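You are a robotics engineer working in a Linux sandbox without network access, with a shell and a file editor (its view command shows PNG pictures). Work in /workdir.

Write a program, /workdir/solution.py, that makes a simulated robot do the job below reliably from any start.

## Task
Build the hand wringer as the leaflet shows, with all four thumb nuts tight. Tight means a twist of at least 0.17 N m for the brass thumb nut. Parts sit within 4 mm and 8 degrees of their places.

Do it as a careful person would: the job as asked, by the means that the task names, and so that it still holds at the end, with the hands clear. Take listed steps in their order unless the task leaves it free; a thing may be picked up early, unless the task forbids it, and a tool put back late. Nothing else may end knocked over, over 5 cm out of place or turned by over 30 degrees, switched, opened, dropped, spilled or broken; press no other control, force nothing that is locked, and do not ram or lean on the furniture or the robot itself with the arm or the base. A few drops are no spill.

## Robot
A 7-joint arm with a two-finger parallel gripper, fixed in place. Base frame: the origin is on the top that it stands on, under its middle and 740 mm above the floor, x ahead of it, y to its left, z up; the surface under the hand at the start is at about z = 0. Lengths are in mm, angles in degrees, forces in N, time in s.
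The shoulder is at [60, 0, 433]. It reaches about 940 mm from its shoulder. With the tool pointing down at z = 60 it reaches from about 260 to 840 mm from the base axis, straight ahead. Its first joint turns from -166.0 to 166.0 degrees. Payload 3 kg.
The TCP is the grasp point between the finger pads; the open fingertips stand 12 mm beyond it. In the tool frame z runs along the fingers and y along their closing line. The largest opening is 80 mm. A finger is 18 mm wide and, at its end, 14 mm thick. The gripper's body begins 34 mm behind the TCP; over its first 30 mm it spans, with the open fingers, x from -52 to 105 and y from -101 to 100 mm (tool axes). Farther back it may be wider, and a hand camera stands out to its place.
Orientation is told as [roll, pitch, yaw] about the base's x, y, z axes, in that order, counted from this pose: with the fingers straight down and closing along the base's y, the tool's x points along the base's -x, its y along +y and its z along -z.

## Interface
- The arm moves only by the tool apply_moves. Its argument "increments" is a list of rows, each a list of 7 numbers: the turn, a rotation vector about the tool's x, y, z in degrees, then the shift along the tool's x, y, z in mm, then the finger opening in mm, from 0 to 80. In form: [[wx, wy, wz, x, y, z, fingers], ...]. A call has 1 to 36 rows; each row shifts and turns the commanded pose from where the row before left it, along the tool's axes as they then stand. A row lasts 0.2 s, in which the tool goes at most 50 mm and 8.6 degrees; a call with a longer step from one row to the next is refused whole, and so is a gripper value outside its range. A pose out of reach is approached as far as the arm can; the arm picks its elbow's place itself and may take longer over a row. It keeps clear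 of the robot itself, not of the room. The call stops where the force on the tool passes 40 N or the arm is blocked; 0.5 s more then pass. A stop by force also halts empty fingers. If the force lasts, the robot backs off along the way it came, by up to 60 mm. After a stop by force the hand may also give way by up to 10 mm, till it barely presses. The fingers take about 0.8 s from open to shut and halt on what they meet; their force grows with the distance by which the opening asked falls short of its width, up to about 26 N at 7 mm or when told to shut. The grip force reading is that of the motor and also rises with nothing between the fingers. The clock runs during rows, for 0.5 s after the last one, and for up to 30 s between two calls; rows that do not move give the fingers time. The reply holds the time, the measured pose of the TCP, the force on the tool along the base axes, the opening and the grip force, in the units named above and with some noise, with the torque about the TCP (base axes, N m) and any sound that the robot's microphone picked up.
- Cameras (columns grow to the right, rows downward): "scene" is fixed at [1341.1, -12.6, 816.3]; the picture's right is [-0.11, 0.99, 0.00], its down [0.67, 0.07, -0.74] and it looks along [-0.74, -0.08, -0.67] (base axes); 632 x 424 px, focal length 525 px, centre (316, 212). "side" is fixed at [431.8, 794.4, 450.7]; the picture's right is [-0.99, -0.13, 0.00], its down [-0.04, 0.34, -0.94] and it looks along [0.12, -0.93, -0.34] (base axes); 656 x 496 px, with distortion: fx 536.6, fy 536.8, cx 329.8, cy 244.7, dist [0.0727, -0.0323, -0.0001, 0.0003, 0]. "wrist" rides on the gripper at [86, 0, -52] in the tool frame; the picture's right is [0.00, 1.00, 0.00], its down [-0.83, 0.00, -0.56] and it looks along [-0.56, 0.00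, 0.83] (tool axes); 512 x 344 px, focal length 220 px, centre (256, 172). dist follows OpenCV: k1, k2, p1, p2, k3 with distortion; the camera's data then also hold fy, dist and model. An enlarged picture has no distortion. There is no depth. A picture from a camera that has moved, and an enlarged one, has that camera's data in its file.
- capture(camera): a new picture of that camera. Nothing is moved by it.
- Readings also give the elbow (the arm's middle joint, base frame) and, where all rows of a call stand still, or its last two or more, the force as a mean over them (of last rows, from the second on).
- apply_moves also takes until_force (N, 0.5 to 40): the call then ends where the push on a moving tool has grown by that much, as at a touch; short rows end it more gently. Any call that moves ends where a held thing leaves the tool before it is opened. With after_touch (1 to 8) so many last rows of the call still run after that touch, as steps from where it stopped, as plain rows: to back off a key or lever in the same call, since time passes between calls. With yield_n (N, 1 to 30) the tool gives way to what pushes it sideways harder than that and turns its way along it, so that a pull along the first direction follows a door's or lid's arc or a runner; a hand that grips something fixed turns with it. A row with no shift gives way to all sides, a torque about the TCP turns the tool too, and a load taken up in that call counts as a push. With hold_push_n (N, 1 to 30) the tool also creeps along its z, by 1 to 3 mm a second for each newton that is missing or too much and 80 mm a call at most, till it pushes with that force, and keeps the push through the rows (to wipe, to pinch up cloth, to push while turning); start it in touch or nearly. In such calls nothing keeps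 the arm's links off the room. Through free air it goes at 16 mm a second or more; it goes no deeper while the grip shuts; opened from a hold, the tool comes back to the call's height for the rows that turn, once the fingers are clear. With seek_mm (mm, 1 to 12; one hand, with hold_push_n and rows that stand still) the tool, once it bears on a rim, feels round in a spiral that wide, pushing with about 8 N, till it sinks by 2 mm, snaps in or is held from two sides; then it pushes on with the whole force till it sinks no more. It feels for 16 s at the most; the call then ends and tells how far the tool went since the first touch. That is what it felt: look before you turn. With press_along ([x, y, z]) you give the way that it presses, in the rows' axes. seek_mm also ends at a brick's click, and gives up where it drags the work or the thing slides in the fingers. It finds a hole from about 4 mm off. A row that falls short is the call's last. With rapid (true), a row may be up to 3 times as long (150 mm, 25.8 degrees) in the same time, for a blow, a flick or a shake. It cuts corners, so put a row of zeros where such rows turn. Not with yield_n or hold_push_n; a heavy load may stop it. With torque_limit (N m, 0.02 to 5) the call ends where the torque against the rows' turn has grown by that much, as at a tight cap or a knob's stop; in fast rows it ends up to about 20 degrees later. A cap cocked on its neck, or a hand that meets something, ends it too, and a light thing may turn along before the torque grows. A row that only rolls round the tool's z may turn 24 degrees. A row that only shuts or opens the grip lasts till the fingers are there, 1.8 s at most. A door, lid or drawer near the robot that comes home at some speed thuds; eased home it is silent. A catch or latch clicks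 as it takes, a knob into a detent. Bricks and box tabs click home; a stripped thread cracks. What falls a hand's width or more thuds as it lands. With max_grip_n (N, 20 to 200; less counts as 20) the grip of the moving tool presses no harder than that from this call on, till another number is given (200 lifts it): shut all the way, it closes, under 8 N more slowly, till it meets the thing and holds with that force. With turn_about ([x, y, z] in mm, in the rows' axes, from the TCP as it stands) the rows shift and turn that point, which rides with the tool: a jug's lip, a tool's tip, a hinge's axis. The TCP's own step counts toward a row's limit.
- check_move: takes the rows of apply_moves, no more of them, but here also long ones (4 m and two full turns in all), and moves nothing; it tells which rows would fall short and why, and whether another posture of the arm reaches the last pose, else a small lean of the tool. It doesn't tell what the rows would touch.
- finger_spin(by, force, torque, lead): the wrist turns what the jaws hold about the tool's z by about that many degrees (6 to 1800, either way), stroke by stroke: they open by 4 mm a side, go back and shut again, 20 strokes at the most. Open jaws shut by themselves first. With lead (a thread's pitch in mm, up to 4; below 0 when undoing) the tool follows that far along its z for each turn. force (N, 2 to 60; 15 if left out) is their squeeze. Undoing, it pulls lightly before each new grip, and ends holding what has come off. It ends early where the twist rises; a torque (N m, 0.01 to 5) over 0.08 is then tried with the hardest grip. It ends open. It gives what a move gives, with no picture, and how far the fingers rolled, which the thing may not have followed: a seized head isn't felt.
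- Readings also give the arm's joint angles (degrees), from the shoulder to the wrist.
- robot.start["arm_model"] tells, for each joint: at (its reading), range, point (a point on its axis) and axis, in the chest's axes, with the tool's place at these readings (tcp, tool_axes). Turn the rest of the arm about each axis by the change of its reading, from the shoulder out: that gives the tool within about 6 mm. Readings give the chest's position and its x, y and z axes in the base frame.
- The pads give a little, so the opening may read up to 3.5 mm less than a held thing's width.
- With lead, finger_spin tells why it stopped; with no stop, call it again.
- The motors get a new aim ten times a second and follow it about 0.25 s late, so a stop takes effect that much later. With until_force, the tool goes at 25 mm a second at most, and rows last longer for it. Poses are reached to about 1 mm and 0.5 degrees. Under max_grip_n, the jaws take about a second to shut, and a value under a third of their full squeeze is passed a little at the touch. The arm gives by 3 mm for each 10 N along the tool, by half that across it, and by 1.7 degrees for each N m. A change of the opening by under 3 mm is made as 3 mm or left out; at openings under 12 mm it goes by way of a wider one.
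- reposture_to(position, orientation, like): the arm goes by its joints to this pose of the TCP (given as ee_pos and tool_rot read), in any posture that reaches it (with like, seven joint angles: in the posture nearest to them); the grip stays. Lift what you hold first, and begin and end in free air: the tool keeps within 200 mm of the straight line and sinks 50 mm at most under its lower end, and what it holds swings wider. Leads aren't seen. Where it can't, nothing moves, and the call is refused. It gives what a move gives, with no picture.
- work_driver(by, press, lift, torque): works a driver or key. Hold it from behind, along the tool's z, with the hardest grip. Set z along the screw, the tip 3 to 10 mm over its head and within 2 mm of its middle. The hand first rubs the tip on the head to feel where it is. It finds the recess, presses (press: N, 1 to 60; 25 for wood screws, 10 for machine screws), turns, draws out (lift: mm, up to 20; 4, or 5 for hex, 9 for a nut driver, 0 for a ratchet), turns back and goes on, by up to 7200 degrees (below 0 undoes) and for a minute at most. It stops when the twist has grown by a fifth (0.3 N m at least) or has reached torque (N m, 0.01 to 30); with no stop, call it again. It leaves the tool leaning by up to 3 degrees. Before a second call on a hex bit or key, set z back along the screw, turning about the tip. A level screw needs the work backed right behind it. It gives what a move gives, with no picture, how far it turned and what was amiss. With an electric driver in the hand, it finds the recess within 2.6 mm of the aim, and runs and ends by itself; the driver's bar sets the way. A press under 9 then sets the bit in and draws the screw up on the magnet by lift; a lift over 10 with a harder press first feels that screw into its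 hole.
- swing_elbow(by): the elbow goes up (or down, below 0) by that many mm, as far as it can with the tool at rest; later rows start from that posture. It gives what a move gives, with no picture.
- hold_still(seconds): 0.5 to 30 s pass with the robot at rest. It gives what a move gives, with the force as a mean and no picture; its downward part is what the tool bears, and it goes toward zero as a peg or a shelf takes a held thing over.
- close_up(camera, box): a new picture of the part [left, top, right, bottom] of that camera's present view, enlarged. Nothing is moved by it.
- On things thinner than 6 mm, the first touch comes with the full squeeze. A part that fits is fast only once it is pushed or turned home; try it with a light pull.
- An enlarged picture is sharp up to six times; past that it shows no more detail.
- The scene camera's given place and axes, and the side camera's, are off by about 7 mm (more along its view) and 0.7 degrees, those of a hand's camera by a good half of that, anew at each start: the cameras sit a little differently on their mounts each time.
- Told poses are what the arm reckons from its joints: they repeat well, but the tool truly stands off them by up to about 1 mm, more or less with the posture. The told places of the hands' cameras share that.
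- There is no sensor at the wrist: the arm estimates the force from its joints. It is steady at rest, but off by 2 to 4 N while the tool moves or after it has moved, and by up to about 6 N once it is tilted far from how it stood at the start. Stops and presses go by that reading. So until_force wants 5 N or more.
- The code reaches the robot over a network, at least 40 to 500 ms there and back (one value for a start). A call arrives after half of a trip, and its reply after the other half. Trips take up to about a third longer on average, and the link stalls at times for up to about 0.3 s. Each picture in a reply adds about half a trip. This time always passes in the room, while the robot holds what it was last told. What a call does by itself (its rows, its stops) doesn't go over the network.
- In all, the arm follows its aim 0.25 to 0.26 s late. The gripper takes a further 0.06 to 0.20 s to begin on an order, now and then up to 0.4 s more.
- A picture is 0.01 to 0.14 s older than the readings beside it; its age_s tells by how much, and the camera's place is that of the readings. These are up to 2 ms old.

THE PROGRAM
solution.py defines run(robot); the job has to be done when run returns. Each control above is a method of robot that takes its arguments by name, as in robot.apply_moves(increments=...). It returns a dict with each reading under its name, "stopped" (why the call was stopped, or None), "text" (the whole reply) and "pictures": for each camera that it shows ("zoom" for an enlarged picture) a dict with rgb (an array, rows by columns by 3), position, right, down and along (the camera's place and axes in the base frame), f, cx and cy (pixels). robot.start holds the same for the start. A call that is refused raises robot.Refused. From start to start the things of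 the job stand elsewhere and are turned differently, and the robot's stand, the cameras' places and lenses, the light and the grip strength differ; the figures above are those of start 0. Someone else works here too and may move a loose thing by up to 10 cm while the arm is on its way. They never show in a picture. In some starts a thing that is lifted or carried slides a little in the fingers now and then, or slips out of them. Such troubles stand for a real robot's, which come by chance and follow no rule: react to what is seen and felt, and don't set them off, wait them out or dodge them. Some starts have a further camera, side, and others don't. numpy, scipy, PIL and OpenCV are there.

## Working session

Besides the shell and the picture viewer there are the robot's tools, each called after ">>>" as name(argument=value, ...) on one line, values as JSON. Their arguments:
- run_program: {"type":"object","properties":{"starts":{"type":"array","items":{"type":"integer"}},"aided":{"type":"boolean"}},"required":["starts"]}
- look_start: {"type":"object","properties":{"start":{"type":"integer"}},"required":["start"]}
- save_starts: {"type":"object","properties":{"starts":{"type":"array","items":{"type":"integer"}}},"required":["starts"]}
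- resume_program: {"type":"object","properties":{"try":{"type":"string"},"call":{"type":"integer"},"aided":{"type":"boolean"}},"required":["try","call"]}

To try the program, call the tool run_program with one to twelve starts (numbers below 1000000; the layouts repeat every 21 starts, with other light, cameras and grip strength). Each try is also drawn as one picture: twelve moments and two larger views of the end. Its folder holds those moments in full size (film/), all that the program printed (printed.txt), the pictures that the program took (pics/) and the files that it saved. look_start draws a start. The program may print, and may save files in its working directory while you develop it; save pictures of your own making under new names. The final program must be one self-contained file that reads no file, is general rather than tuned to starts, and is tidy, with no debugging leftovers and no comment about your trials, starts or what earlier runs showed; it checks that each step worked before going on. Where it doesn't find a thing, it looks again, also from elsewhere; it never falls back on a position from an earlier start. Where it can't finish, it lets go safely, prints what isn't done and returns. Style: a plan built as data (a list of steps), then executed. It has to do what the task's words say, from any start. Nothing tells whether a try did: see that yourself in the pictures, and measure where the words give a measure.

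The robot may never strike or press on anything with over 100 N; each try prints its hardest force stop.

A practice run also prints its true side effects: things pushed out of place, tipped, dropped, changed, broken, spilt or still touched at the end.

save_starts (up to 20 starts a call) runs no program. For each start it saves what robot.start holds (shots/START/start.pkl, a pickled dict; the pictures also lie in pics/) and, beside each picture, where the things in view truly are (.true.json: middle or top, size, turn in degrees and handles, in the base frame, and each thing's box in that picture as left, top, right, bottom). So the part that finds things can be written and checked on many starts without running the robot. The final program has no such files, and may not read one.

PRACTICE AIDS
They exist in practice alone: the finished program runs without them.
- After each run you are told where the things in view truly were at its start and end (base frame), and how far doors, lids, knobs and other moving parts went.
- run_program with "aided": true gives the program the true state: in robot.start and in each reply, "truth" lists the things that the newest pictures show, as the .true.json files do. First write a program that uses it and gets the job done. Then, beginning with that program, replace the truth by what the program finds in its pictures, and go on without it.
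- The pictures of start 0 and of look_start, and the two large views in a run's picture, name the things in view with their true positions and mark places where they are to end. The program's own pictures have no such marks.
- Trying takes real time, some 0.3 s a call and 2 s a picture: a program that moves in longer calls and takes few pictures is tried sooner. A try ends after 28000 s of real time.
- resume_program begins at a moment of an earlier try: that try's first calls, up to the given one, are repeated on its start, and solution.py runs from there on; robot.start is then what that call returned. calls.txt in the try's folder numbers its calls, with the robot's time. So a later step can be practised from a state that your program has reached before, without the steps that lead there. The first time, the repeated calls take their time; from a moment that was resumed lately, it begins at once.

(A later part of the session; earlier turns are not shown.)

View /workdir/v/endA.png

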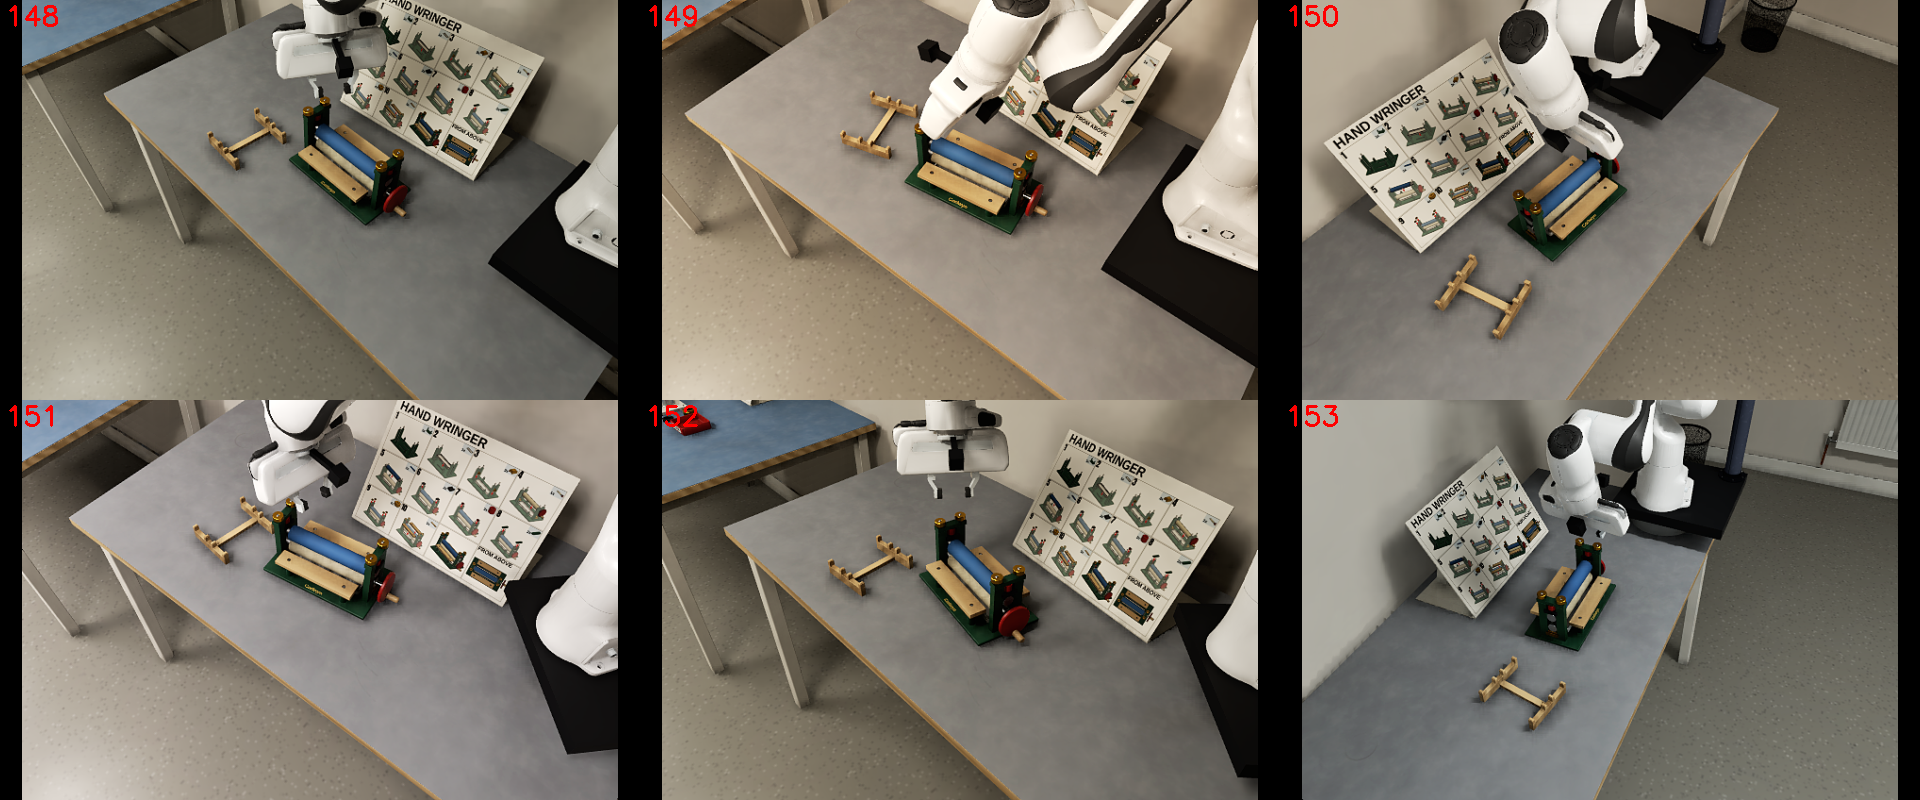

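View /workdir/v/endB.png

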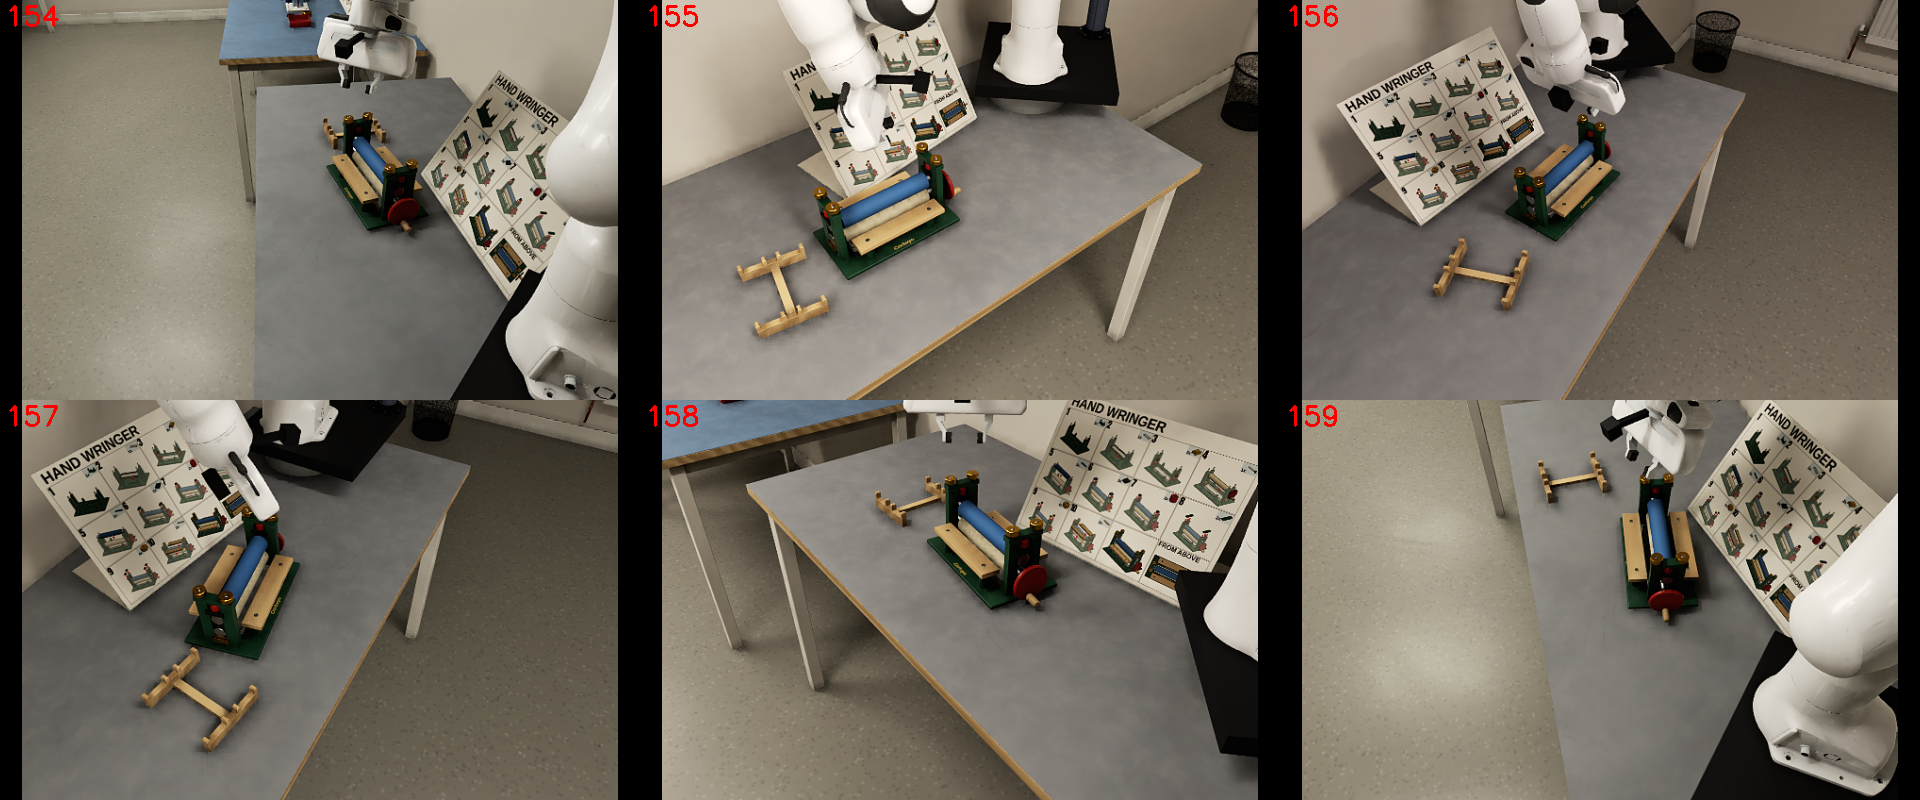

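View /workdir/v/endC.png

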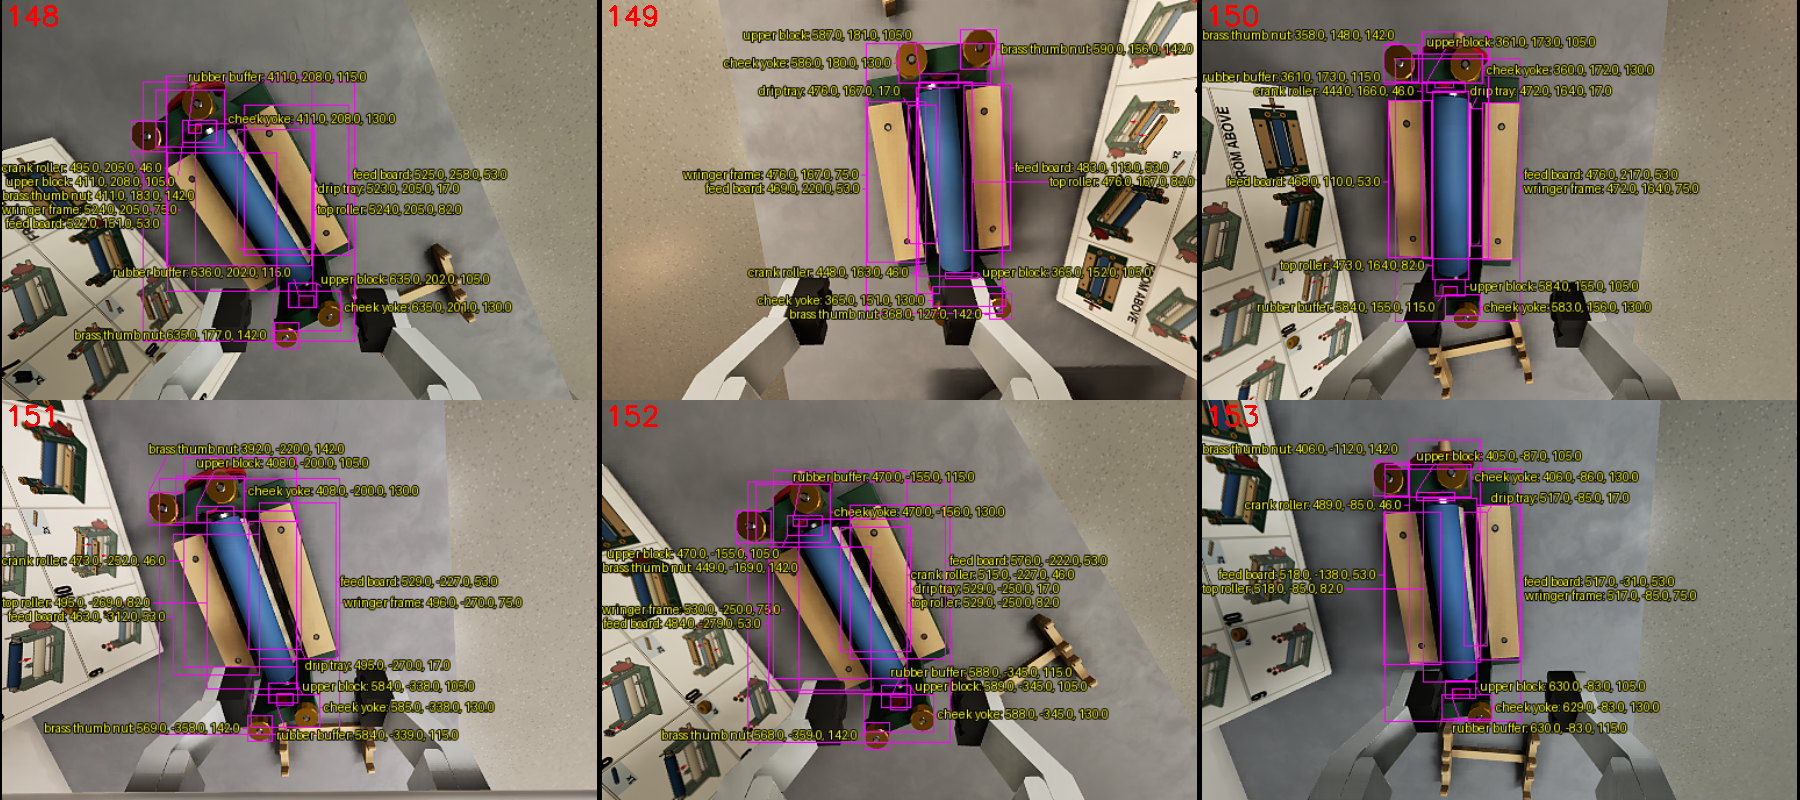

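View /workdir/v/endD.png

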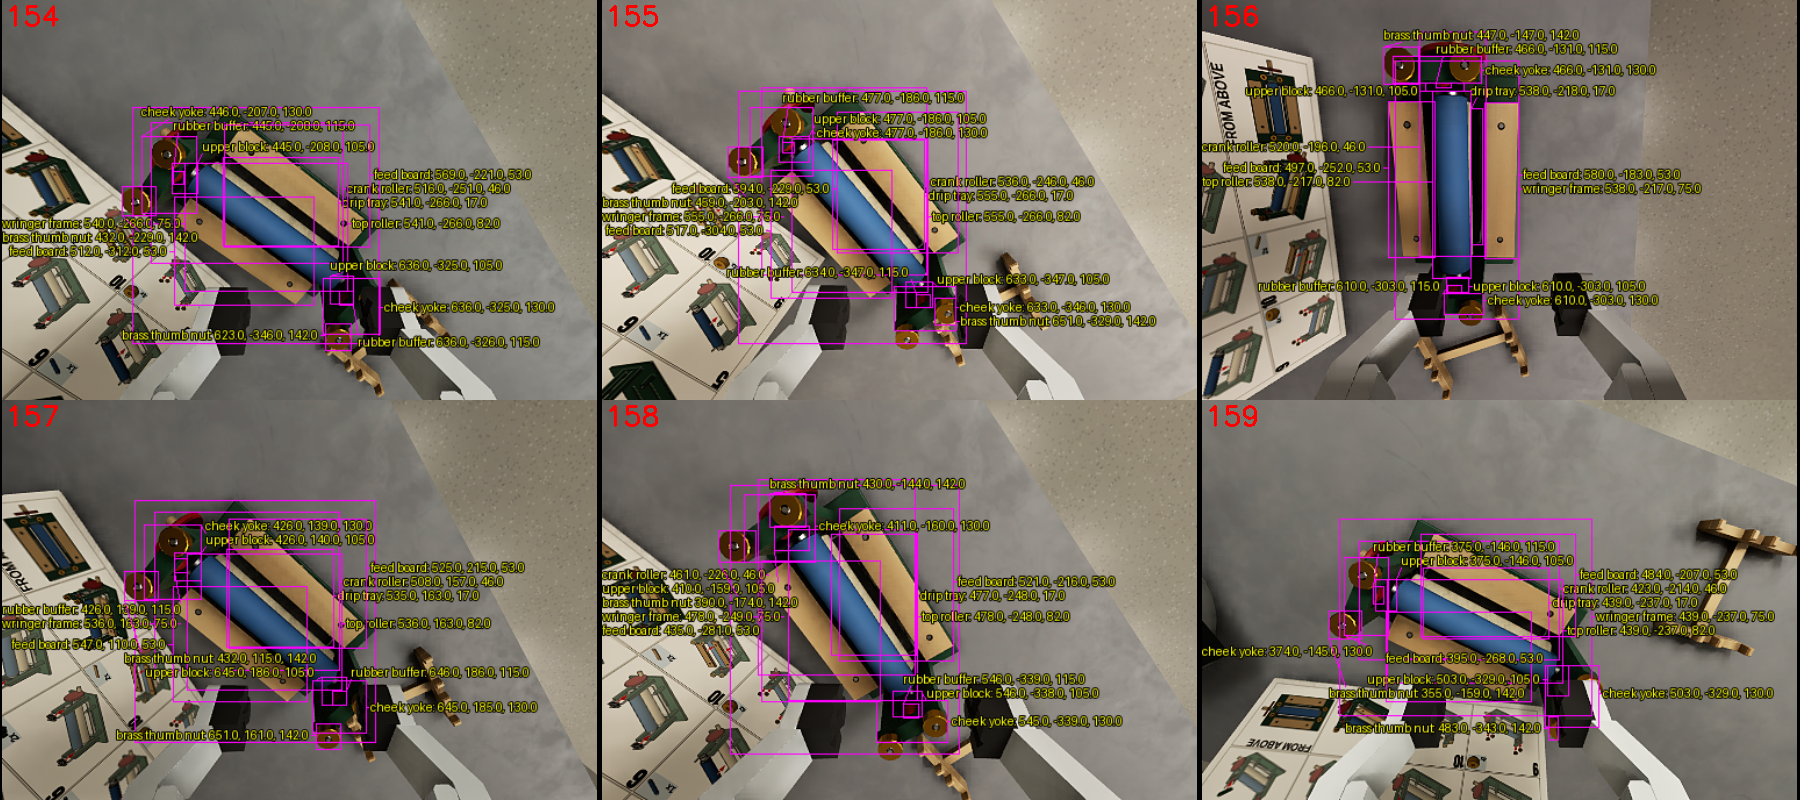

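```bash
cd /workdir; ls src; wc -l src/*; sed -n 1,140p solution.py
```

```text
10_geometry.py
20_parts.py
30_vision.py
40_arm.py
50_eyes.py
60_plan.py
70_job.py
   254 src/10_geometry.py
   344 src/20_parts.py
   241 src/30_vision.py
   309 src/40_arm.py
   355 src/50_eyes.py
   362 src/60_plan.py
   570 src/70_job.py
  2435 total
"""Builds the hand wringer that the leaflet shows.

Every part is a small model of boxes and rods. The models are fitted to the wrist camera's pictures to
find the parts, on the table and in the jaws, and they keep the arm's moves clear of everything.
"""
import collections
import contextlib
import functools
import itertools
from dataclasses import dataclass, replace
from typing import NamedTuple

import cv2
import numpy as np
from scipy.optimize import least_squares
from scipy.spatial import ConvexHull
from scipy.spatial.transform import Rotation

# ---------------------------------------------------------------- poses (4 x 4, mm and degrees)

X, Y, Z = np.eye(3)
DOWN = np.diag([-1.0, 1.0, -1.0])


def unit(vector):
    return vector / np.linalg.norm(vector)


def spin(vector):
    """The rotation matrix of a rotation vector in degrees."""
    return cv2.Rodrigues(np.radians(np.asarray(vector, float)))[0]


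def spin_of(matrix):
    return Rotation.from_matrix(matrix[:3, :3]).as_rotvec(degrees=True)


def pose(at=(0, 0, 0), turn=None):
    T = np.eye(4)
    T[:3, 3] = at
    if turn is not None:
        T[:3, :3] = turn
    return T


def flat(x, y, z=0.0, yaw=0.0):
    return pose((x, y, z), spin(yaw * Z))


def twist(v):
    return pose(v[:3], spin(v[3:6]))


def inverse(T):
    return pose(-T[:3, :3].T @ T[:3, 3], T[:3, :3].T)


def carry(T, points):
    return np.asarray(points, float) @ T[:3, :3].T + T[:3, 3]


def shifted(T, by):
    return pose(T[:3, 3] + by, T[:3, :3])


def turned(T, turn, about):
    """A pose after a turn, a rotation vector, about a point."""
    return pose(about + spin(turn) @ (T[:3, 3] - about), spin(turn) @ T[:3, :3])


def yaw_of(T):
    return np.degrees(np.arctan2(T[1, 0], T[0, 0]))


def levelled(T, z):
    return flat(T[0, 3], T[1, 3], z, yaw_of(T))


def wrap(angle, period=360.0):
    return (angle + period / 2) % period - period / 2


def apart(A, B):
    """The distance and the angle between two poses."""
    return np.linalg.norm(A[:3, 3] - B[:3, 3]), np.linalg.norm(spin_of(inverse(A) @ B))


def between(A, B, share):
    return pose(A[:3, 3] + share * (B[:3, 3] - A[:3, 3]), A[:3, :3] @ spin(share * spin_of(inverse(A) @ B)))


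class Shape:
    """A body made of boxes and rods, with the edges that a camera can see on it."""

    def __init__(self, step=1.5):
        self.step = step
        self.boxes, self.rods, self.outlined = [], [], []
        self.points, self.tangents = np.zeros((0, 3)), np.zeros((0, 3))

    def _add(self, points, tangents):
        self.points = np.vstack([self.points, points])
        self.tangents = np.vstack([self.tangents, np.broadcast_to(tangents, points.shape)])

    def _along(self, a, b):
        length = np.linalg.norm(b - a)
        count = int(np.clip(length / self.step, 1, 10 + length / (4 * self.step)))
        return a + np.outer((np.arange(count) + 0.75) / (count + 0.5), b - a), (b - a) / length

    def line(self, a, b):
        self._add(*self._along(np.array(a, float), np.array(b, float)))

    def rectangle(self, x0, x1, y0, y1, z):
        corners = [(x0, y0, z), (x1, y0, z), (x1, y1, z), (x0, y1, z)]
        for k in range(4):
            self.line(corners[k - 1], corners[k])

    def circle(self, centre, radius, axis=2):
        angle = np.linspace(0, 2 * np.pi, max(16, int(2 * np.pi * radius / self.step)), endpoint=False)
        u, v = np.eye(3)[(axis + 1) % 3], np.eye(3)[(axis + 2) % 3]
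        cos, sin = np.cos(angle)[:, None], np.sin(angle)[:, None]
        self._add(np.array(centre) + radius * (cos * u + sin * v), cos * v - sin * u)

    def box(self, xs, ys, zs, top=False, uprights=False):
        self.boxes.append(np.sort([xs, ys, zs], axis=1).T.astype(float))
        if top:
            self.rectangle(*xs, *ys, zs[1])
        if uprights:
            for x in xs:
                for y in ys:
                    self.line((x, y, zs[0]), (x, y, zs[1]))

    def bar(self, xs, ys, zs, inset, drop):
        """A box whose upper and lower edges are chamfered."""
        (x0, x1), (y0, y1) = sorted(xs), sorted(ys)
        self.box(xs, ys, (zs[0] + drop, zs[1] - drop), top=True, uprights=True)
        self.box((x0 + inset, x1 - inset), (y0 + inset, y1 - inset), zs, top=True)
        self.rectangle(x0, x1, y0, y1, zs[0] + drop)
        self.rectangle(x0 + inset, x1 - inset, y0 + inset, y1 - inset, zs[0])

    def rod(self, start, axis, length, radius, outline=True):
```

```bash
cd /workdir; cat src/70_job.py | sed -n 1,300p
```

```text
# ---------------------------------------------------------------- doing the job

TRIES = 12
TIGHT = 0.185  # N m: the twist that a nut has to stand
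LEAD, STROKE = 1.0, 255.0


class Job:
    """load is what the jaws hold, bench the outline of the used part of the table, drawn how far the rack has come."""

    def __init__(self, robot):
        self.robot, self.arm = robot, Arm(robot)
        self.scene = Scene(self.arm, [Thing(STAND, np.eye(4))])
        self.eyes, self.planner = Eyes(robot, self.arm, self.scene), Planner(self.arm, self.scene)
        self.load, self.bench, self.drawn = None, None, 0.0
        self.built, self.trouble = {}, None

    # ------------------------------------------------------------ moving

    def check(self, stopped):
        """Raises a setback if the last move was stopped, or if the load has left the jaws."""
        if self.load and self.arm.width < self.load.grip.width - 6:
            thing, self.load = self.load.thing, None
            self.forget([thing], self.arm.tool)
            raise Setback(f"the {thing.kind.name} has slipped out of the jaws")
        if self.load:
            self.load.thing.place = self.arm.tool @ self.load.in_hand
        if stopped:
            raise Setback(f"the arm was stopped: {stopped}")

    def move(self, tool, mm=15.0):
        self.check(self.arm.slide(tool, mm))

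    def feel(self, tool, mm=5.0, force=10.0):
        """Moves slowly toward a pose till it touches something; tells how far it is left from the pose."""
        left = apart(self.arm.tool, tool)[0]
        while True:
            before, stopped = left, self.arm.slide(tool, mm, until_force=force)
            self.check(None)
            left = apart(self.arm.tool, tool)[0]
            if not stopped or left < 1.5 or left > before - 1.5:
                return left

    def travel(self, joints):
        arm = self.arm
        route = None if joints is None else self.scene.route(joints, arm.width, self.load)
        if route is None:
            raise Setback("there is no free way for the arm")
        up, down = route
        for posture in up:
            self.move(arm.forward(posture)[0])
        self.check(arm.swing(down[0]))
        for posture in down[1:]:
            if self.scene.clearance(posture, arm.width, self.load) > 9:
                self.move(arm.forward(posture)[0], 12)
            elif self.feel(arm.forward(posture)[0], force=15) > 4:
                raise Setback("something is in the arm's way")

    def face(self, points, distance, skip=(), unlike=(), pitch=20):
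        """Brings the camera to where it sees the points, with the tool turned otherwise than in the poses unlike."""
        for farther in (0, 50, 100, 160):
            postures = [joints for joints in self.eyes.viewpoints(points, distance + farther, skip, self.load, pitch)
                        if all(apart(self.arm.forward(joints)[0], tool)[1] > 70 for tool in unlike)]
            for joints in postures[:3]:
                if self.scene.route(joints, self.arm.width, self.load):
                    return self.travel(joints)
        raise Setback("the camera can't be brought there")

    # ------------------------------------------------------------ looking round

    def look_over(self):
        """Finds the frame and the leaflet, moving the arm out of the picture if need be."""
        arm, picture = self.arm, self.robot.start["pictures"]["scene"]
        for share in (1.0, 0.55, 0.8, None):
            frame, leaflet = overview(picture)
            if leaflet is not None:
                self.scene.things += [Thing(FRAME, frame), Thing(LEAFLET, leaflet)]
                return
            if share:
                self.move(shifted(arm.tool, (315 - arm.tool[2, 3]) * Z))
                target = (arm.tool if frame is None else frame)[:3, 3] * (share, share, 0)
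                target *= max(1, 330 / np.linalg.norm(target))
                joints = arm.posture(pose(target + 315 * Z, arm.tool[:3, :3]))
                if joints is not None:
                    self.check(arm.swing(joints))
                picture = self.robot.capture(camera="scene")["pictures"]["scene"]
        raise Setback("the frame and the leaflet are not to be seen")

    def find_frame(self, spread, turn):
        frame = self.scene.frame
        for distance in (380, 440, 330):
            self.face(carry(frame.place, FRAME.shape.corners), distance, [frame])
            view = self.eyes.picture()
            self.eyes.learn_table(view)
            score, place = self.eyes.locate(frame, spread, turn, view)
            if score > FOUND:
                self.scene.move_frame(place)
                return view
            spread, turn = 130, 45
        raise Setback("the frame is not to be seen")

    def orient(self):
        """Finds the frame, the leaflet and how the camera sits on the hand."""
        scene, eyes = self.scene, self.eyes
        scene.things[1:] = []
        self.look_over()
        leaflet, before = scene.all_of(LEAFLET)[0], scene.frame.place
        behind = (inverse(before) @ self.arm.tool)[1, 3] - 120
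        if behind > 0:
            self.move(shifted(self.arm.tool, -behind * before[:3, 1]))
        views = [self.find_frame(45, 6)]
        leaflet.place = scene.frame.place @ inverse(before) @ leaflet.place
        for side, count in ((1, 4), (-1, 2)):
            cheek, taken = carry(scene.frame.place, grid((0, 25, 0), 25) + (side * 112, 0, 130)), []
            with contextlib.suppress(Setback):
                for _ in range(count):
                    self.face(cheek, 150, [scene.frame], taken)
                    taken.append(self.arm.tool)
                    views.append(eyes.picture())
        if len(views) < 4 or eyes.calibrate(views) < FOUND:
            raise Setback("the views of the frame don't agree")
        self.face(carry(leaflet.place, grid((230, 20, 0), 20) - 20 * Y), 380)
        score, place = eyes.locate(leaflet, 25, 5, eyes.picture())
        if score > FOUND:
            leaflet.place = place

    def missing(self):
        """The kinds of which the plan needs more than are known."""
        wanted = collections.Counter(step.kind for step in PLAN)
        return [kind for kind, count in wanted.items() if len(self.scene.all_of(kind)) < count]

    def forget(self, things, place):
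        """Strikes things off the scene, to be looked for from this place outward."""
        self.scene.things = [thing for thing in self.scene.things if thing not in things]
        self.trouble = place[:3, 3] * (1, 1, 0)

    def examine(self, kind, point):
        """Looks at a point from up to three sides, and adds the thing to the scene if it lies there."""
        scene, tools, views, span = self.scene, [], [], 0.5 * kind.size + 22
        with contextlib.suppress(Setback):
            for _ in range(3):
                self.face(point + grid((span / 2, span / 2, 0), span / 4), 215 + 0.4 * kind.size, unlike=tools, pitch=0)
                tools.append(self.arm.tool)
                view = self.eyes.picture(point + grid((1, 1, 1), 1) * (span, span, 20))
                views.append(self.eyes.expect(Thing(kind, pose(point)), view))
        room = len(views) > 1 and carve(kind, views, point, scene)
        score, place = fit_tumbled(kind, views, *room, scene) if room else (0, None)
        if score > (SURE if kind.size > 100 else FOUND):
            crossed = [t for t in scene.things
                       if t.kind is not RACK and kind.shape.gap(t.kind.shape, inverse(place) @ t.place, 0) < -3]
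            if all(t.kind.grips and t.seat is None for t in crossed):
                self.forget(crossed, place)
                scene.add(Thing(kind, settled(kind, place)))

    def find_anew(self, thing):
        """Looks how a thing has come to lie."""
        self.forget([thing], thing.place)
        self.examine(thing.kind, carry(thing.place, thing.kind.shape.middle))
        self.survey()

    def call_roll(self, view, unchecked):
        """Looks again at the unchecked parts in a view that lie near the trouble or don't show their colour."""
        for thing in [thing for thing in self.scene.strewn() if thing in unchecked]:
            core = carry(thing.place, thing.kind.shape.core)
            view.cover(self.eyes.bodies(thing))
            if view.shows(core).mean() < 0.8 or apart(thing.place, view.camera)[0] > 450:
                continue
            unchecked.remove(thing)
            near = np.linalg.norm(core - self.trouble, axis=1).min() < 60
            if near or view.at(view.likeness(thing.kind.colour), core).mean() < 0.5:
                score, thing.place = self.eyes.locate(thing, 10, 15)
                if score < SURE:
                    self.scene.things.remove(thing)
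        view.cover(self.eyes.bodies())

    def retrieve(self, view, tried):
        """Examines the points of a view at which a lost thing may lie, but for those tried."""
        suspects = [(kind, point) for kind in self.missing() for point in self.eyes.suspects(view, kind)]
        for kind, point in sorted(suspects, key=lambda suspect: np.linalg.norm(suspect[1] - self.trouble)):
            if kind in self.missing() and all(np.linalg.norm(point - other) > 18 for other in tried[kind]):
                tried[kind].append(point)
                self.examine(kind, point)
        return np.zeros((0, 3))

    def survey(self):
        """Looks over the bench, from the place of trouble outward, till all parts are known or all of it is seen."""
        scene, eyes, first = self.scene, self.eyes, self.bench is None
        tried, unchecked = collections.defaultdict(list), scene.strewn()
        points = carry(scene.frame.place, grid((690, 300, 0), 30) + (0, -60, 8 if first else 18))
        points = points[(np.linalg.norm((points - self.arm.points[0])[:, :2], axis=1) < 900) & (points[:, 0] > 120)]
        x, y, _ = carry(inverse(scene.all_of(LEAFLET)[0].place), points).T
        points = points[(np.abs(x) > 220) | (y < -5)]
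        overhead = np.array([600, 0, 5000])
        points = points[in_sight(points, overhead, eyes.bodies()[1:]) if first else scene.distance(points) > 2]
        seed = scene.frame.place[:3, 3] if self.trouble is None else self.trouble
        weights, leads = np.exp(-np.linalg.norm(points - seed, axis=1) / 160), np.zeros(len(points), bool)
        near = np.linalg.norm(points[:, None] - points, axis=2) < 110
        for look in range(16):
            if look and not self.missing():
                break
            patch = near[np.argmax(near @ (weights * np.where(leads, 100, 1)))]
            unseen = patch & (first | (weights > 0.1 * weights[patch].max()))
            weights[patch] *= 0.2
            leads[patch] = False
            try:
                self.face(points[unseen], 340)
            except Setback:
                weights[patch] *= 0.01
                continue
            view = eyes.picture()
            view.gauge(eyes.table, eyes.bodies()[1:])
            view.cover(eyes.bodies())
            self.trouble = seed
            if not first:
                self.call_roll(view, unchecked)
            doubts = eyes.spot(view, self.missing) if first else self.retrieve(view, tried)
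            doubted = np.linalg.norm(points[:, None] - doubts[::5], axis=2).min(1, initial=99) < 45
            seen = view.inside(view.project(points), 20) & (np.linalg.norm(points - view.camera[:3, 3], axis=1) < 500)
            for shift in grid((12, 12, 0), 12)[::2]:
                seen &= view.shows(points + shift)
            weights[seen & ~doubted] *= 0.01
            leads |= doubted
        self.trouble = None
        if first:
            corners = [carry(thing.place, thing.kind.shape.corners) for thing in scene.things[1:]]
            self.bench = ConvexHull(np.vstack([[np.zeros(3)], *corners])[:, :2]).equations

    # ------------------------------------------------------------ taking and laying down

    def go_over(self, thing, joints, opening):
        """Brings the hand over a thing and takes a close look at it; tells how far off it was, in mm and degrees."""
        if self.scene.clearance(self.arm.joints, opening) > 5:
            self.arm.jaws(opening)
        self.travel(joints)
        score, place = self.eyes.locate(thing, 8, 12)
        if score < FOUND:
            self.forget([thing], thing.place)
            raise Setback(f"the {thing.kind.name} is no longer where it lay")
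        if not thing.kind.period and abs(place[2, 2]) > 0.99:
            place = pose(place[:3, 3], thing.place[:3, :3])
        off = apart(thing.place, place)
        self.scene.move(thing, place)
        return off

    def reach_for(self, take):
        """Brings the open jaws round a thing."""
        arm, thing = self.arm, take.thing
        distance, angle = self.go_over(thing, take.joints, take.opening)
        if distance > 15:
            raise Setback(f"the {thing.kind.name} has been moved")
        if distance > 2.5 or angle > 3:
            take = self.planner.take(thing, take.grip)
            if take is None:
                raise Setback(f"the {thing.kind.name} has to be taken another way")
        tool = thing.place @ take.grip.tool
        if abs(take.opening - arm.opening) > 1:
            arm.jaws(take.opening)
        self.move(between(tool, tool @ standoff(thing.kind), 0.6), 10)
        if self.feel(tool) > 3:
            self.trouble = tool[:3, 3]
            raise Setback(f"something is in the way of the jaws at the {thing.kind.name}")

    def grasp(self, take):
        arm, thing, grip = self.arm, take.thing, squared(take.thing.kind, take.grip)
        with self.planner.trying(take):
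            self.reach_for(take)
            arm.jaws(0)
            if not -5 < arm.width - grip.width < 2:
                self.trouble = arm.tool[:3, 3]
                arm.jaws(take.opening)
                raise Setback(f"the jaws have not closed on the {thing.kind.name}")
        in_hand = inverse(grip.tool)
        in_hand[[0, 2], 3] = (inverse(arm.tool) @ thing.place)[[0, 2], 3]
        self.load = Load(thing, in_hand, grip, thing.place)

    def lift(self):
        if self.feel(shifted(self.arm.tool, LIFT * Z), force=25) > 4:
            raise Setback(f"the {self.load.thing.kind.name} is caught")

    def let_go(self, place):
        self.load.thing.place, width, self.load = place, self.load.grip.width, None
        self.arm.jaws(width + 5)

    def withdraw(self, kind):
        """Draws the open jaws back from a thing on the table."""
        self.feel(self.arm.tool @ pose((0, 0, -20)), force=15)
        self.move(self.arm.tool @ standoff(kind) @ pose((0, 0, 20)))

    def lay_down(self, place):
        """Lays the load at a place; if it has slid so that the hand has no room there, as if it had not slid."""
        thing, grip = self.load.thing, self.load.grip
        tool = place @ inverse(self.load.in_hand)
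        if not self.planner.follow([shifted(tool, LIFT * Z), tool], grip.width + 5, [thing]):
            tool = place @ grip.tool
        if max(np.array(apart(self.arm.tool, tool)) - (LIFT, 0)) > 5:
            above, joints = shifted(tool, LIFT * Z), self.arm.posture(tool)
            self.travel(self.arm.posture(above) if joints is None else self.arm.solve(above, joints))
        if self.feel(shifted(tool, 6 * Z), 2.5, 7) < 1.5:
```

```bash
cd /workdir; cat src/70_job.py | sed -n 300,570p
```

```text
        if self.feel(shifted(tool, 6 * Z), 2.5, 7) < 1.5:
            self.feel(shifted(tool, -Z), 1, 7)
        self.let_go(place)
        self.withdraw(thing.kind)

    def turn_over(self, tools, place):
        """Lays the held tray over its far end; from then on it is to be laid at the place."""
        self.travel(self.arm.posture(tools[0]))
        short = self.feel(tools[1], 3, 7)
        grip = self.load.grip.swivelled(self.load.grip.swivel)
        self.load = Load(self.load.thing, inverse(grip.tool), grip, place)
        for tool in tools[2:]:
            self.move(shifted(tool, short * Z), 8)

    def lay_aside(self, thing):
        take = self.planner.any_take(thing)
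        place = take and self.planner.spot(take, self.bench)
        if place is None:
            return False
        self.grasp(take)
        self.lift()
        if take.grip.swivel:
            self.turn_over(self.planner.turnover(take), place)
        self.lay_down(place)
        if take.grip.face:
            self.find_anew(thing)
        return True

    def nudge(self, thing):
        """Slides a hemmed-in thing to where it can be taken; tells whether there is a way to."""
        nudge = self.planner.nudge(thing)
        if nudge is None:
            return False
        if self.go_over(thing, nudge.joints, nudge.opening)[0] < 3:
            self.arm.jaws(nudge.opening)
            self.feel(shifted(nudge.tool, 6 * Z))
            self.feel(shifted(nudge.tool, -6 * Z), 1, 6)
            self.arm.drag(nudge.shift)
            thing.place = shifted(thing.place, nudge.shift)
            self.feel(shifted(self.arm.tool, 6 * Z), force=15)
            self.withdraw(thing.kind)
            self.find_anew(thing)
        return True

    def haul(self, take, distance):
        """Draws the rack along by its top roller."""
        self.grasp(take)
        start, origin, way = self.arm.tool, self.load.origin, self.scene.riders()[0].place[:3, 1]
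        self.feel(shifted(start, distance * way), force=18)
        gone = (self.arm.tool - start)[:3, 3] @ way
        self.let_go(origin)
        self.scene.move(take.thing, shifted(origin, gone * way))
        self.drawn += gone
        self.withdraw(TOP_ROLLER)

    def make_room(self, step):
        """Moves things till the step's part can be taken, and returns how to take it."""
        planner = self.planner
        for turn in range(12):
            if turn < 6 and (thing := planner.astray()) and self.lay_aside(thing):
                continue
            if step.kind in ROLLERS and (haul := planner.haul(step, self.drawn)) and haul[1]:
                self.haul(*haul)
                continue
            if take := planner.ways(step):
                return take
            thing = planner.in_the_way(step, self.drawn)
            if thing and self.lay_aside(thing):
                continue
            if not any(self.nudge(part) for part in planner.parts(step) if not part.racked):
                break
        for part in planner.parts(step):
            self.forget([part], part.place)
        planner.failed.clear()
        raise Setback(f"the arm can't get at the {step.kind.name}")

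    # ------------------------------------------------------------ building in

    def sight_frame(self, step, spread):
        """Measures the frame round the step's seat."""
        score, frame = self.eyes.frame_near(step.seat[0], 45 + step.kind.size / 2, spread)
        if score < FOUND:
            self.find_frame(130, 45)
            raise Setback("the frame is no longer where it stood")
        self.scene.move_frame(frame)

    def sight_load(self, spread):
        """Measures how the held part sits in the jaws."""
        load = self.load
        score, in_hand = self.eyes.in_hand(load, spread)
        if score < LIKELY:
            raise Setback(f"the {load.thing.kind.name} doesn't sit in the jaws as it should")
        load.in_hand, load.thing.place = in_hand, self.arm.tool @ in_hand

    def build_in(self, step):
        arm, load = self.arm, self.load
        put = min(self.planner.puts(step, load.grip, [load.thing]), default=None,
                  key=lambda put: put.cost + 0.03 * abs(put.joints[6] - arm.joints[6]))
        if put is None:
            raise Setback(f"the {step.kind.name} can't be built in with this grip")

        def tool_at(height):
            place = self.planner.over_seat(step, put.turn, height)
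            return place @ unrolled(step.kind, load.grip) @ inverse(load.in_hand)

        def short():
            """How far the part's higher end is over where it is to be let go."""
            ends = carry(load.in_hand, step.kind.shape.corners * X)
            return (carry(arm.tool, ends) - carry(tool_at(step.release), ends))[:, 2].max()

        def sight_load(spread):
            self.sight_load(spread)
            joints = arm.solve(tool_at(step.release), put.joints)
            rest = self.planner.beside(without=[load.thing]).scene
            if joints is None or rest.clearance(joints, load.grip.width) < -0.5:
                load.tries = 0
                raise Setback(f"the {step.kind.name} has slid in the jaws")

        self.travel(put.joints)
        if step.aside:
            frame = self.scene.frame
            aside, skin = shifted(arm.tool, step.aside * frame.place[:3, 1]), carry(frame.place, FRAME.shape.skin[::5])
            self.move(max(aside, arm.tool, key=lambda tool: self.eyes.share_seen(skin, tool, [frame], load)))
        sight_load(6)
        self.sight_frame(step, 6)
        self.move(tool_at(clear_height(step.kind) - 3), 10)
        if self.feel(tool_at(step.entry + 7)) > 3:
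            raise Setback(f"the {step.kind.name} has met something over its seat")
        sight_load(2)
        if step.kind is not BOARD:
            self.sight_frame(step, 2)
        arm.aim = arm.tool  # so that the arm makes up for what it lags behind its aim
        self.move(tool_at(step.entry + 3), 6)
        if self.feel(tool_at(max(step.entry - 6, step.release)), 1, 12) < 1.5:
            self.feel(tool_at(step.release), 4, 12)
        if short() > step.slack / 2:
            arm.seek()
            self.feel(shifted(arm.tool, -max(0, short()) * Z), 4, 12)
        if step.kind is BOARD:  # with one end on top of a pin, it swivels in the jaws and hardly holds the hand up
            self.sight_load(2)
        if short() > step.slack:
            raise Setback(f"the {step.kind.name} doesn't go into its seat")
        self.built[step], load.thing.seat = load.thing, flat(*step.seat, put.turn)
        self.let_go(self.scene.frame.place @ load.thing.seat)
        self.rise()

    def inspect(self, step, thing, least=SURE):
        """Whether a part sits in its seat and fits with the least score, by the clearest of up to three views."""
        tools, sightings = [], []
        for _ in range(3):
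            self.face(carry(thing.place, thing.kind.shape.skin[::7]), 60 + max(90, thing.kind.size), [thing], tools)
            tools.append(self.arm.tool)
            self.sight_frame(step, 3)
            sightings.append(self.eyes.seated(thing))
            score, distance, angle = max(sightings)
            if score > least and distance < step.play and angle < 7:
                return True
        return False

    def has_fallen_in(self, step):
        """Whether a part that was lost near its seat lies in it."""
        thing = Thing(step.kind, self.scene.frame.place @ flat(*step.seat), flat(*step.seat))
        near = self.trouble is not None and np.linalg.norm((self.trouble - thing.place[:3, 3])[:2]) < 60
        if near and step.kind in self.missing():
            self.scene.things.append(thing)
            try:
                if self.inspect(step, thing, least=CERTAIN):
                    self.built[step] = thing
            finally:
                if step not in self.built:
                    self.scene.things.remove(thing)
        return step in self.built

    def fit(self, step):
        """Builds in the step's part, and makes sure that it sits in its place."""
        if step not in self.built and not self.load:
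            if self.has_fallen_in(step):
                return
            if step.kind in self.missing() or self.trouble is not None:
                self.survey()
            if not self.scene.loose(step.kind):
                raise Lost(f"the {step.kind.name} is nowhere to be seen")
            self.grasp(self.make_room(step))
            self.lift()
            self.load.tries = 1
        if self.load:
            self.build_in(step)
        thing = self.built[step]
        if not self.inspect(step, thing):
            self.forget([self.built.pop(step)], thing.place)
            raise Setback(f"the {step.kind.name} doesn't sit in its seat")

    def tighten(self, step):
        """Runs a nut down its thread till the pads slip on it, and tries its twist."""
        arm, nut, grip = self.arm, self.built[step], NUT.grips[0]
        put = min(self.planner.puts(step, grip, [nut]), default=None,
                  key=lambda put: put.cost + 0.1 * abs(put.joints[6] - arm.mid_roll))
        if put is None:
            raise Setback("the jaws can't get at the nut")
        opening = grip.width + 10
        arm.jaws(opening)
        self.travel(put.joints)
        self.sight_frame(step, 6)
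        if self.feel(self.planner.over_seat(step, put.turn, step.seat[2] - step.thread / 2) @ grip.tool, 3) > 2:
            raise Setback("something is in the way of the jaws at the nut")
        self.check(arm.roll((arm.mid_roll - STROKE / 2 - put.joints[6], opening)))
        start, needed, tight = arm.aim, int(360 * (step.thread / LEAD + 1) / STROKE), False
        for stroke in range(needed + 4):
            self.check(arm.roll((STROKE, 0), (-STROKE, opening)))
            if stroke >= needed:
                tight = arm.resists(TIGHT)
                self.check(arm.roll((yaw_of(inverse(arm.aim) @ start), opening)))
                if tight:
                    break
        self.check(arm.roll((STROKE / 2, 0), wait=False))  # jaws that shut as they turn give the last bit of twist
        arm.jaws(opening)
        nut.seat[2, 3] = step.seat[2] - step.thread
        self.scene.move_frame(self.scene.frame.place)
        self.rise()
        if not tight or not self.inspect(step._replace(play=2.5), nut):
            raise Setback("the nut is not yet tight")

    # ------------------------------------------------------------ setbacks

    def rise(self):
        """Lifts the hand straight up, gently at first."""
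        self.feel(shifted(self.arm.tool, 25 * Z), force=15)
        self.move(shifted(self.arm.tool, max(0, 200 - self.arm.tool[2, 3]) * Z))

    def recover(self):
        """Brings the hand clear after a setback; a load that has no tries left is laid back, to be taken anew."""
        if self.arm.tool[2, 3] < 250:
            self.feel(shifted(self.arm.tool, 25 * Z), force=15)
        if self.load and self.load.tries:
            self.load.tries -= 1
        elif self.load:
            self.planner.failed.append(self.load.origin @ self.load.grip.tool)
            self.lay_down(self.load.origin)

    def persist(self, action, *arguments):
        """Does something, beginning anew after each setback; tells whether it got done."""
        used = 0
        while used < TRIES:
            try:
                if used:
                    self.recover()
                action(*arguments)
                return True
            except Setback as setback:
                print(f"Setback: {setback}.")
                used += setback.tries
        return False

    def finish(self):
        """Lays what the jaws still hold back, or else down where it is, and takes the hand clear."""
        if self.load:
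            with contextlib.suppress(Setback):
                self.lay_down(self.load.origin)
        if self.load:
            self.feel(shifted(self.arm.tool, -self.arm.tool[2, 3] * Z), 3, 7)
            self.let_go(self.load.thing.place)
        self.move(shifted(self.arm.tool, max(0, 280 - self.arm.tool[2, 3]) * Z))


def run(robot):
    job, todo = Job(robot), list(PLAN)
    if job.persist(job.orient):
        while todo and job.persist(job.fit, todo[0]) and (not todo[0].thread or job.persist(job.tighten, todo[0])):
            todo.pop(0)
    job.persist(job.finish)
    print("Not done: " + "; ".join(map(str, todo)) if todo else "The wringer is built.")
```

```bash
cd /workdir; grep -n -i -E "open\(|pickle|json|imwrite|imread|truth|debug|trial|start [0-9]|earlier|TODO|os\.|sys\." solution.py; echo "--comments"; grep -n "#" solution.py | cut -c1-170; python3 -m pyflakes solution.py 2>&1 | head; for s in $(seq 148 159); do cmp solution.py runs/073_start$s/solution.py || echo diff $s; done
```

```text
903:            trial = np.clip(q + step * min(1, 25 / (np.abs(step).max() + 1e-9)), self.low, self.high)
904:            new_miss, new_jacobian = error(trial)
906:                q, miss, jacobian, damping = trial, new_miss, new_jacobian, max(damping / 4, 1e-3)
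2430:    job, todo = Job(robot), list(PLAN)
2432:        while todo and job.persist(job.fit, todo[0]) and (not todo[0].thread or job.persist(job.tighten, todo[0])):
2433:            todo.pop(0)
2435:    print("Not done: " + "; ".join(map(str, todo)) if todo else "The wringer is built.")
--comments
19:# ---------------------------------------------------------------- poses (4 x 4, mm and degrees)
257:# ---------------------------------------------------------------- the parts, the hand and the furniture
467:# Colours beside the table's: the ranges of log(red / green), log(green / blue) and log(green).
503:# Grips on the top roller, to draw the rack along.
601:# ---------------------------------------------------------------- fitting shapes to pictures
842:# ---------------------------------------------------------------- the arm
996:# ---------------------------------------------------------------- what stands where, and ways between
999:HEADROOM = 785.0  # the elbow stays this low, for the shelf over the bench
1000:SHELF = 110.0  # and a raised wrist goes no farther than this behind the frame
1151:# ---------------------------------------------------------------- finding things
1153:FOUND = 0.4  # the score from which a fit counts
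1154:LIKELY = 0.3  # the same, for a thing that is known to be there
1155:SURE = 0.55  # the same, for a thing that may be anywhere
1156:CERTAIN = 0.65  # the same, for a thing that is taken as found on the strength of one picture
1157:LYING = (3, 3, 0.7, 0.2, 0.2, 5)  # how far a thing that lies flat may be off its guessed place, in mm and degrees
1257:    if kind is TRAY:  # upturned, it shows no edges that it would not show upright
1506:# ---------------------------------------------------------------- the plan, and how to take and to put a part
1541:RACK_PLAY = 38.0  # how far from its place the rack may be left
1868:# ---------------------------------------------------------------- doing the job
1871:TIGHT = 0.185  # N m: the twist that a nut has to stand
1885:    # ------------------------------------------------------------ moving
1936:    # ------------------------------------------------------------ looking round
2095:    # ------------------------------------------------------------ taking and laying down
2241:    # ------------------------------------------------------------ building in
2296:        arm.aim = arm.tool  # so that the arm makes up for what it lags behind its aim
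2303:        if step.kind is BOARD:  # with one end on top of a pin, it swivels in the jaws and hardly holds the hand up
2379:        self.check(arm.roll((STROKE / 2, 0), wait=False))  # jaws that shut as they turn give the last bit of twist
2387:    # ------------------------------------------------------------ setbacks
python3.13: No module named pyflakes
```

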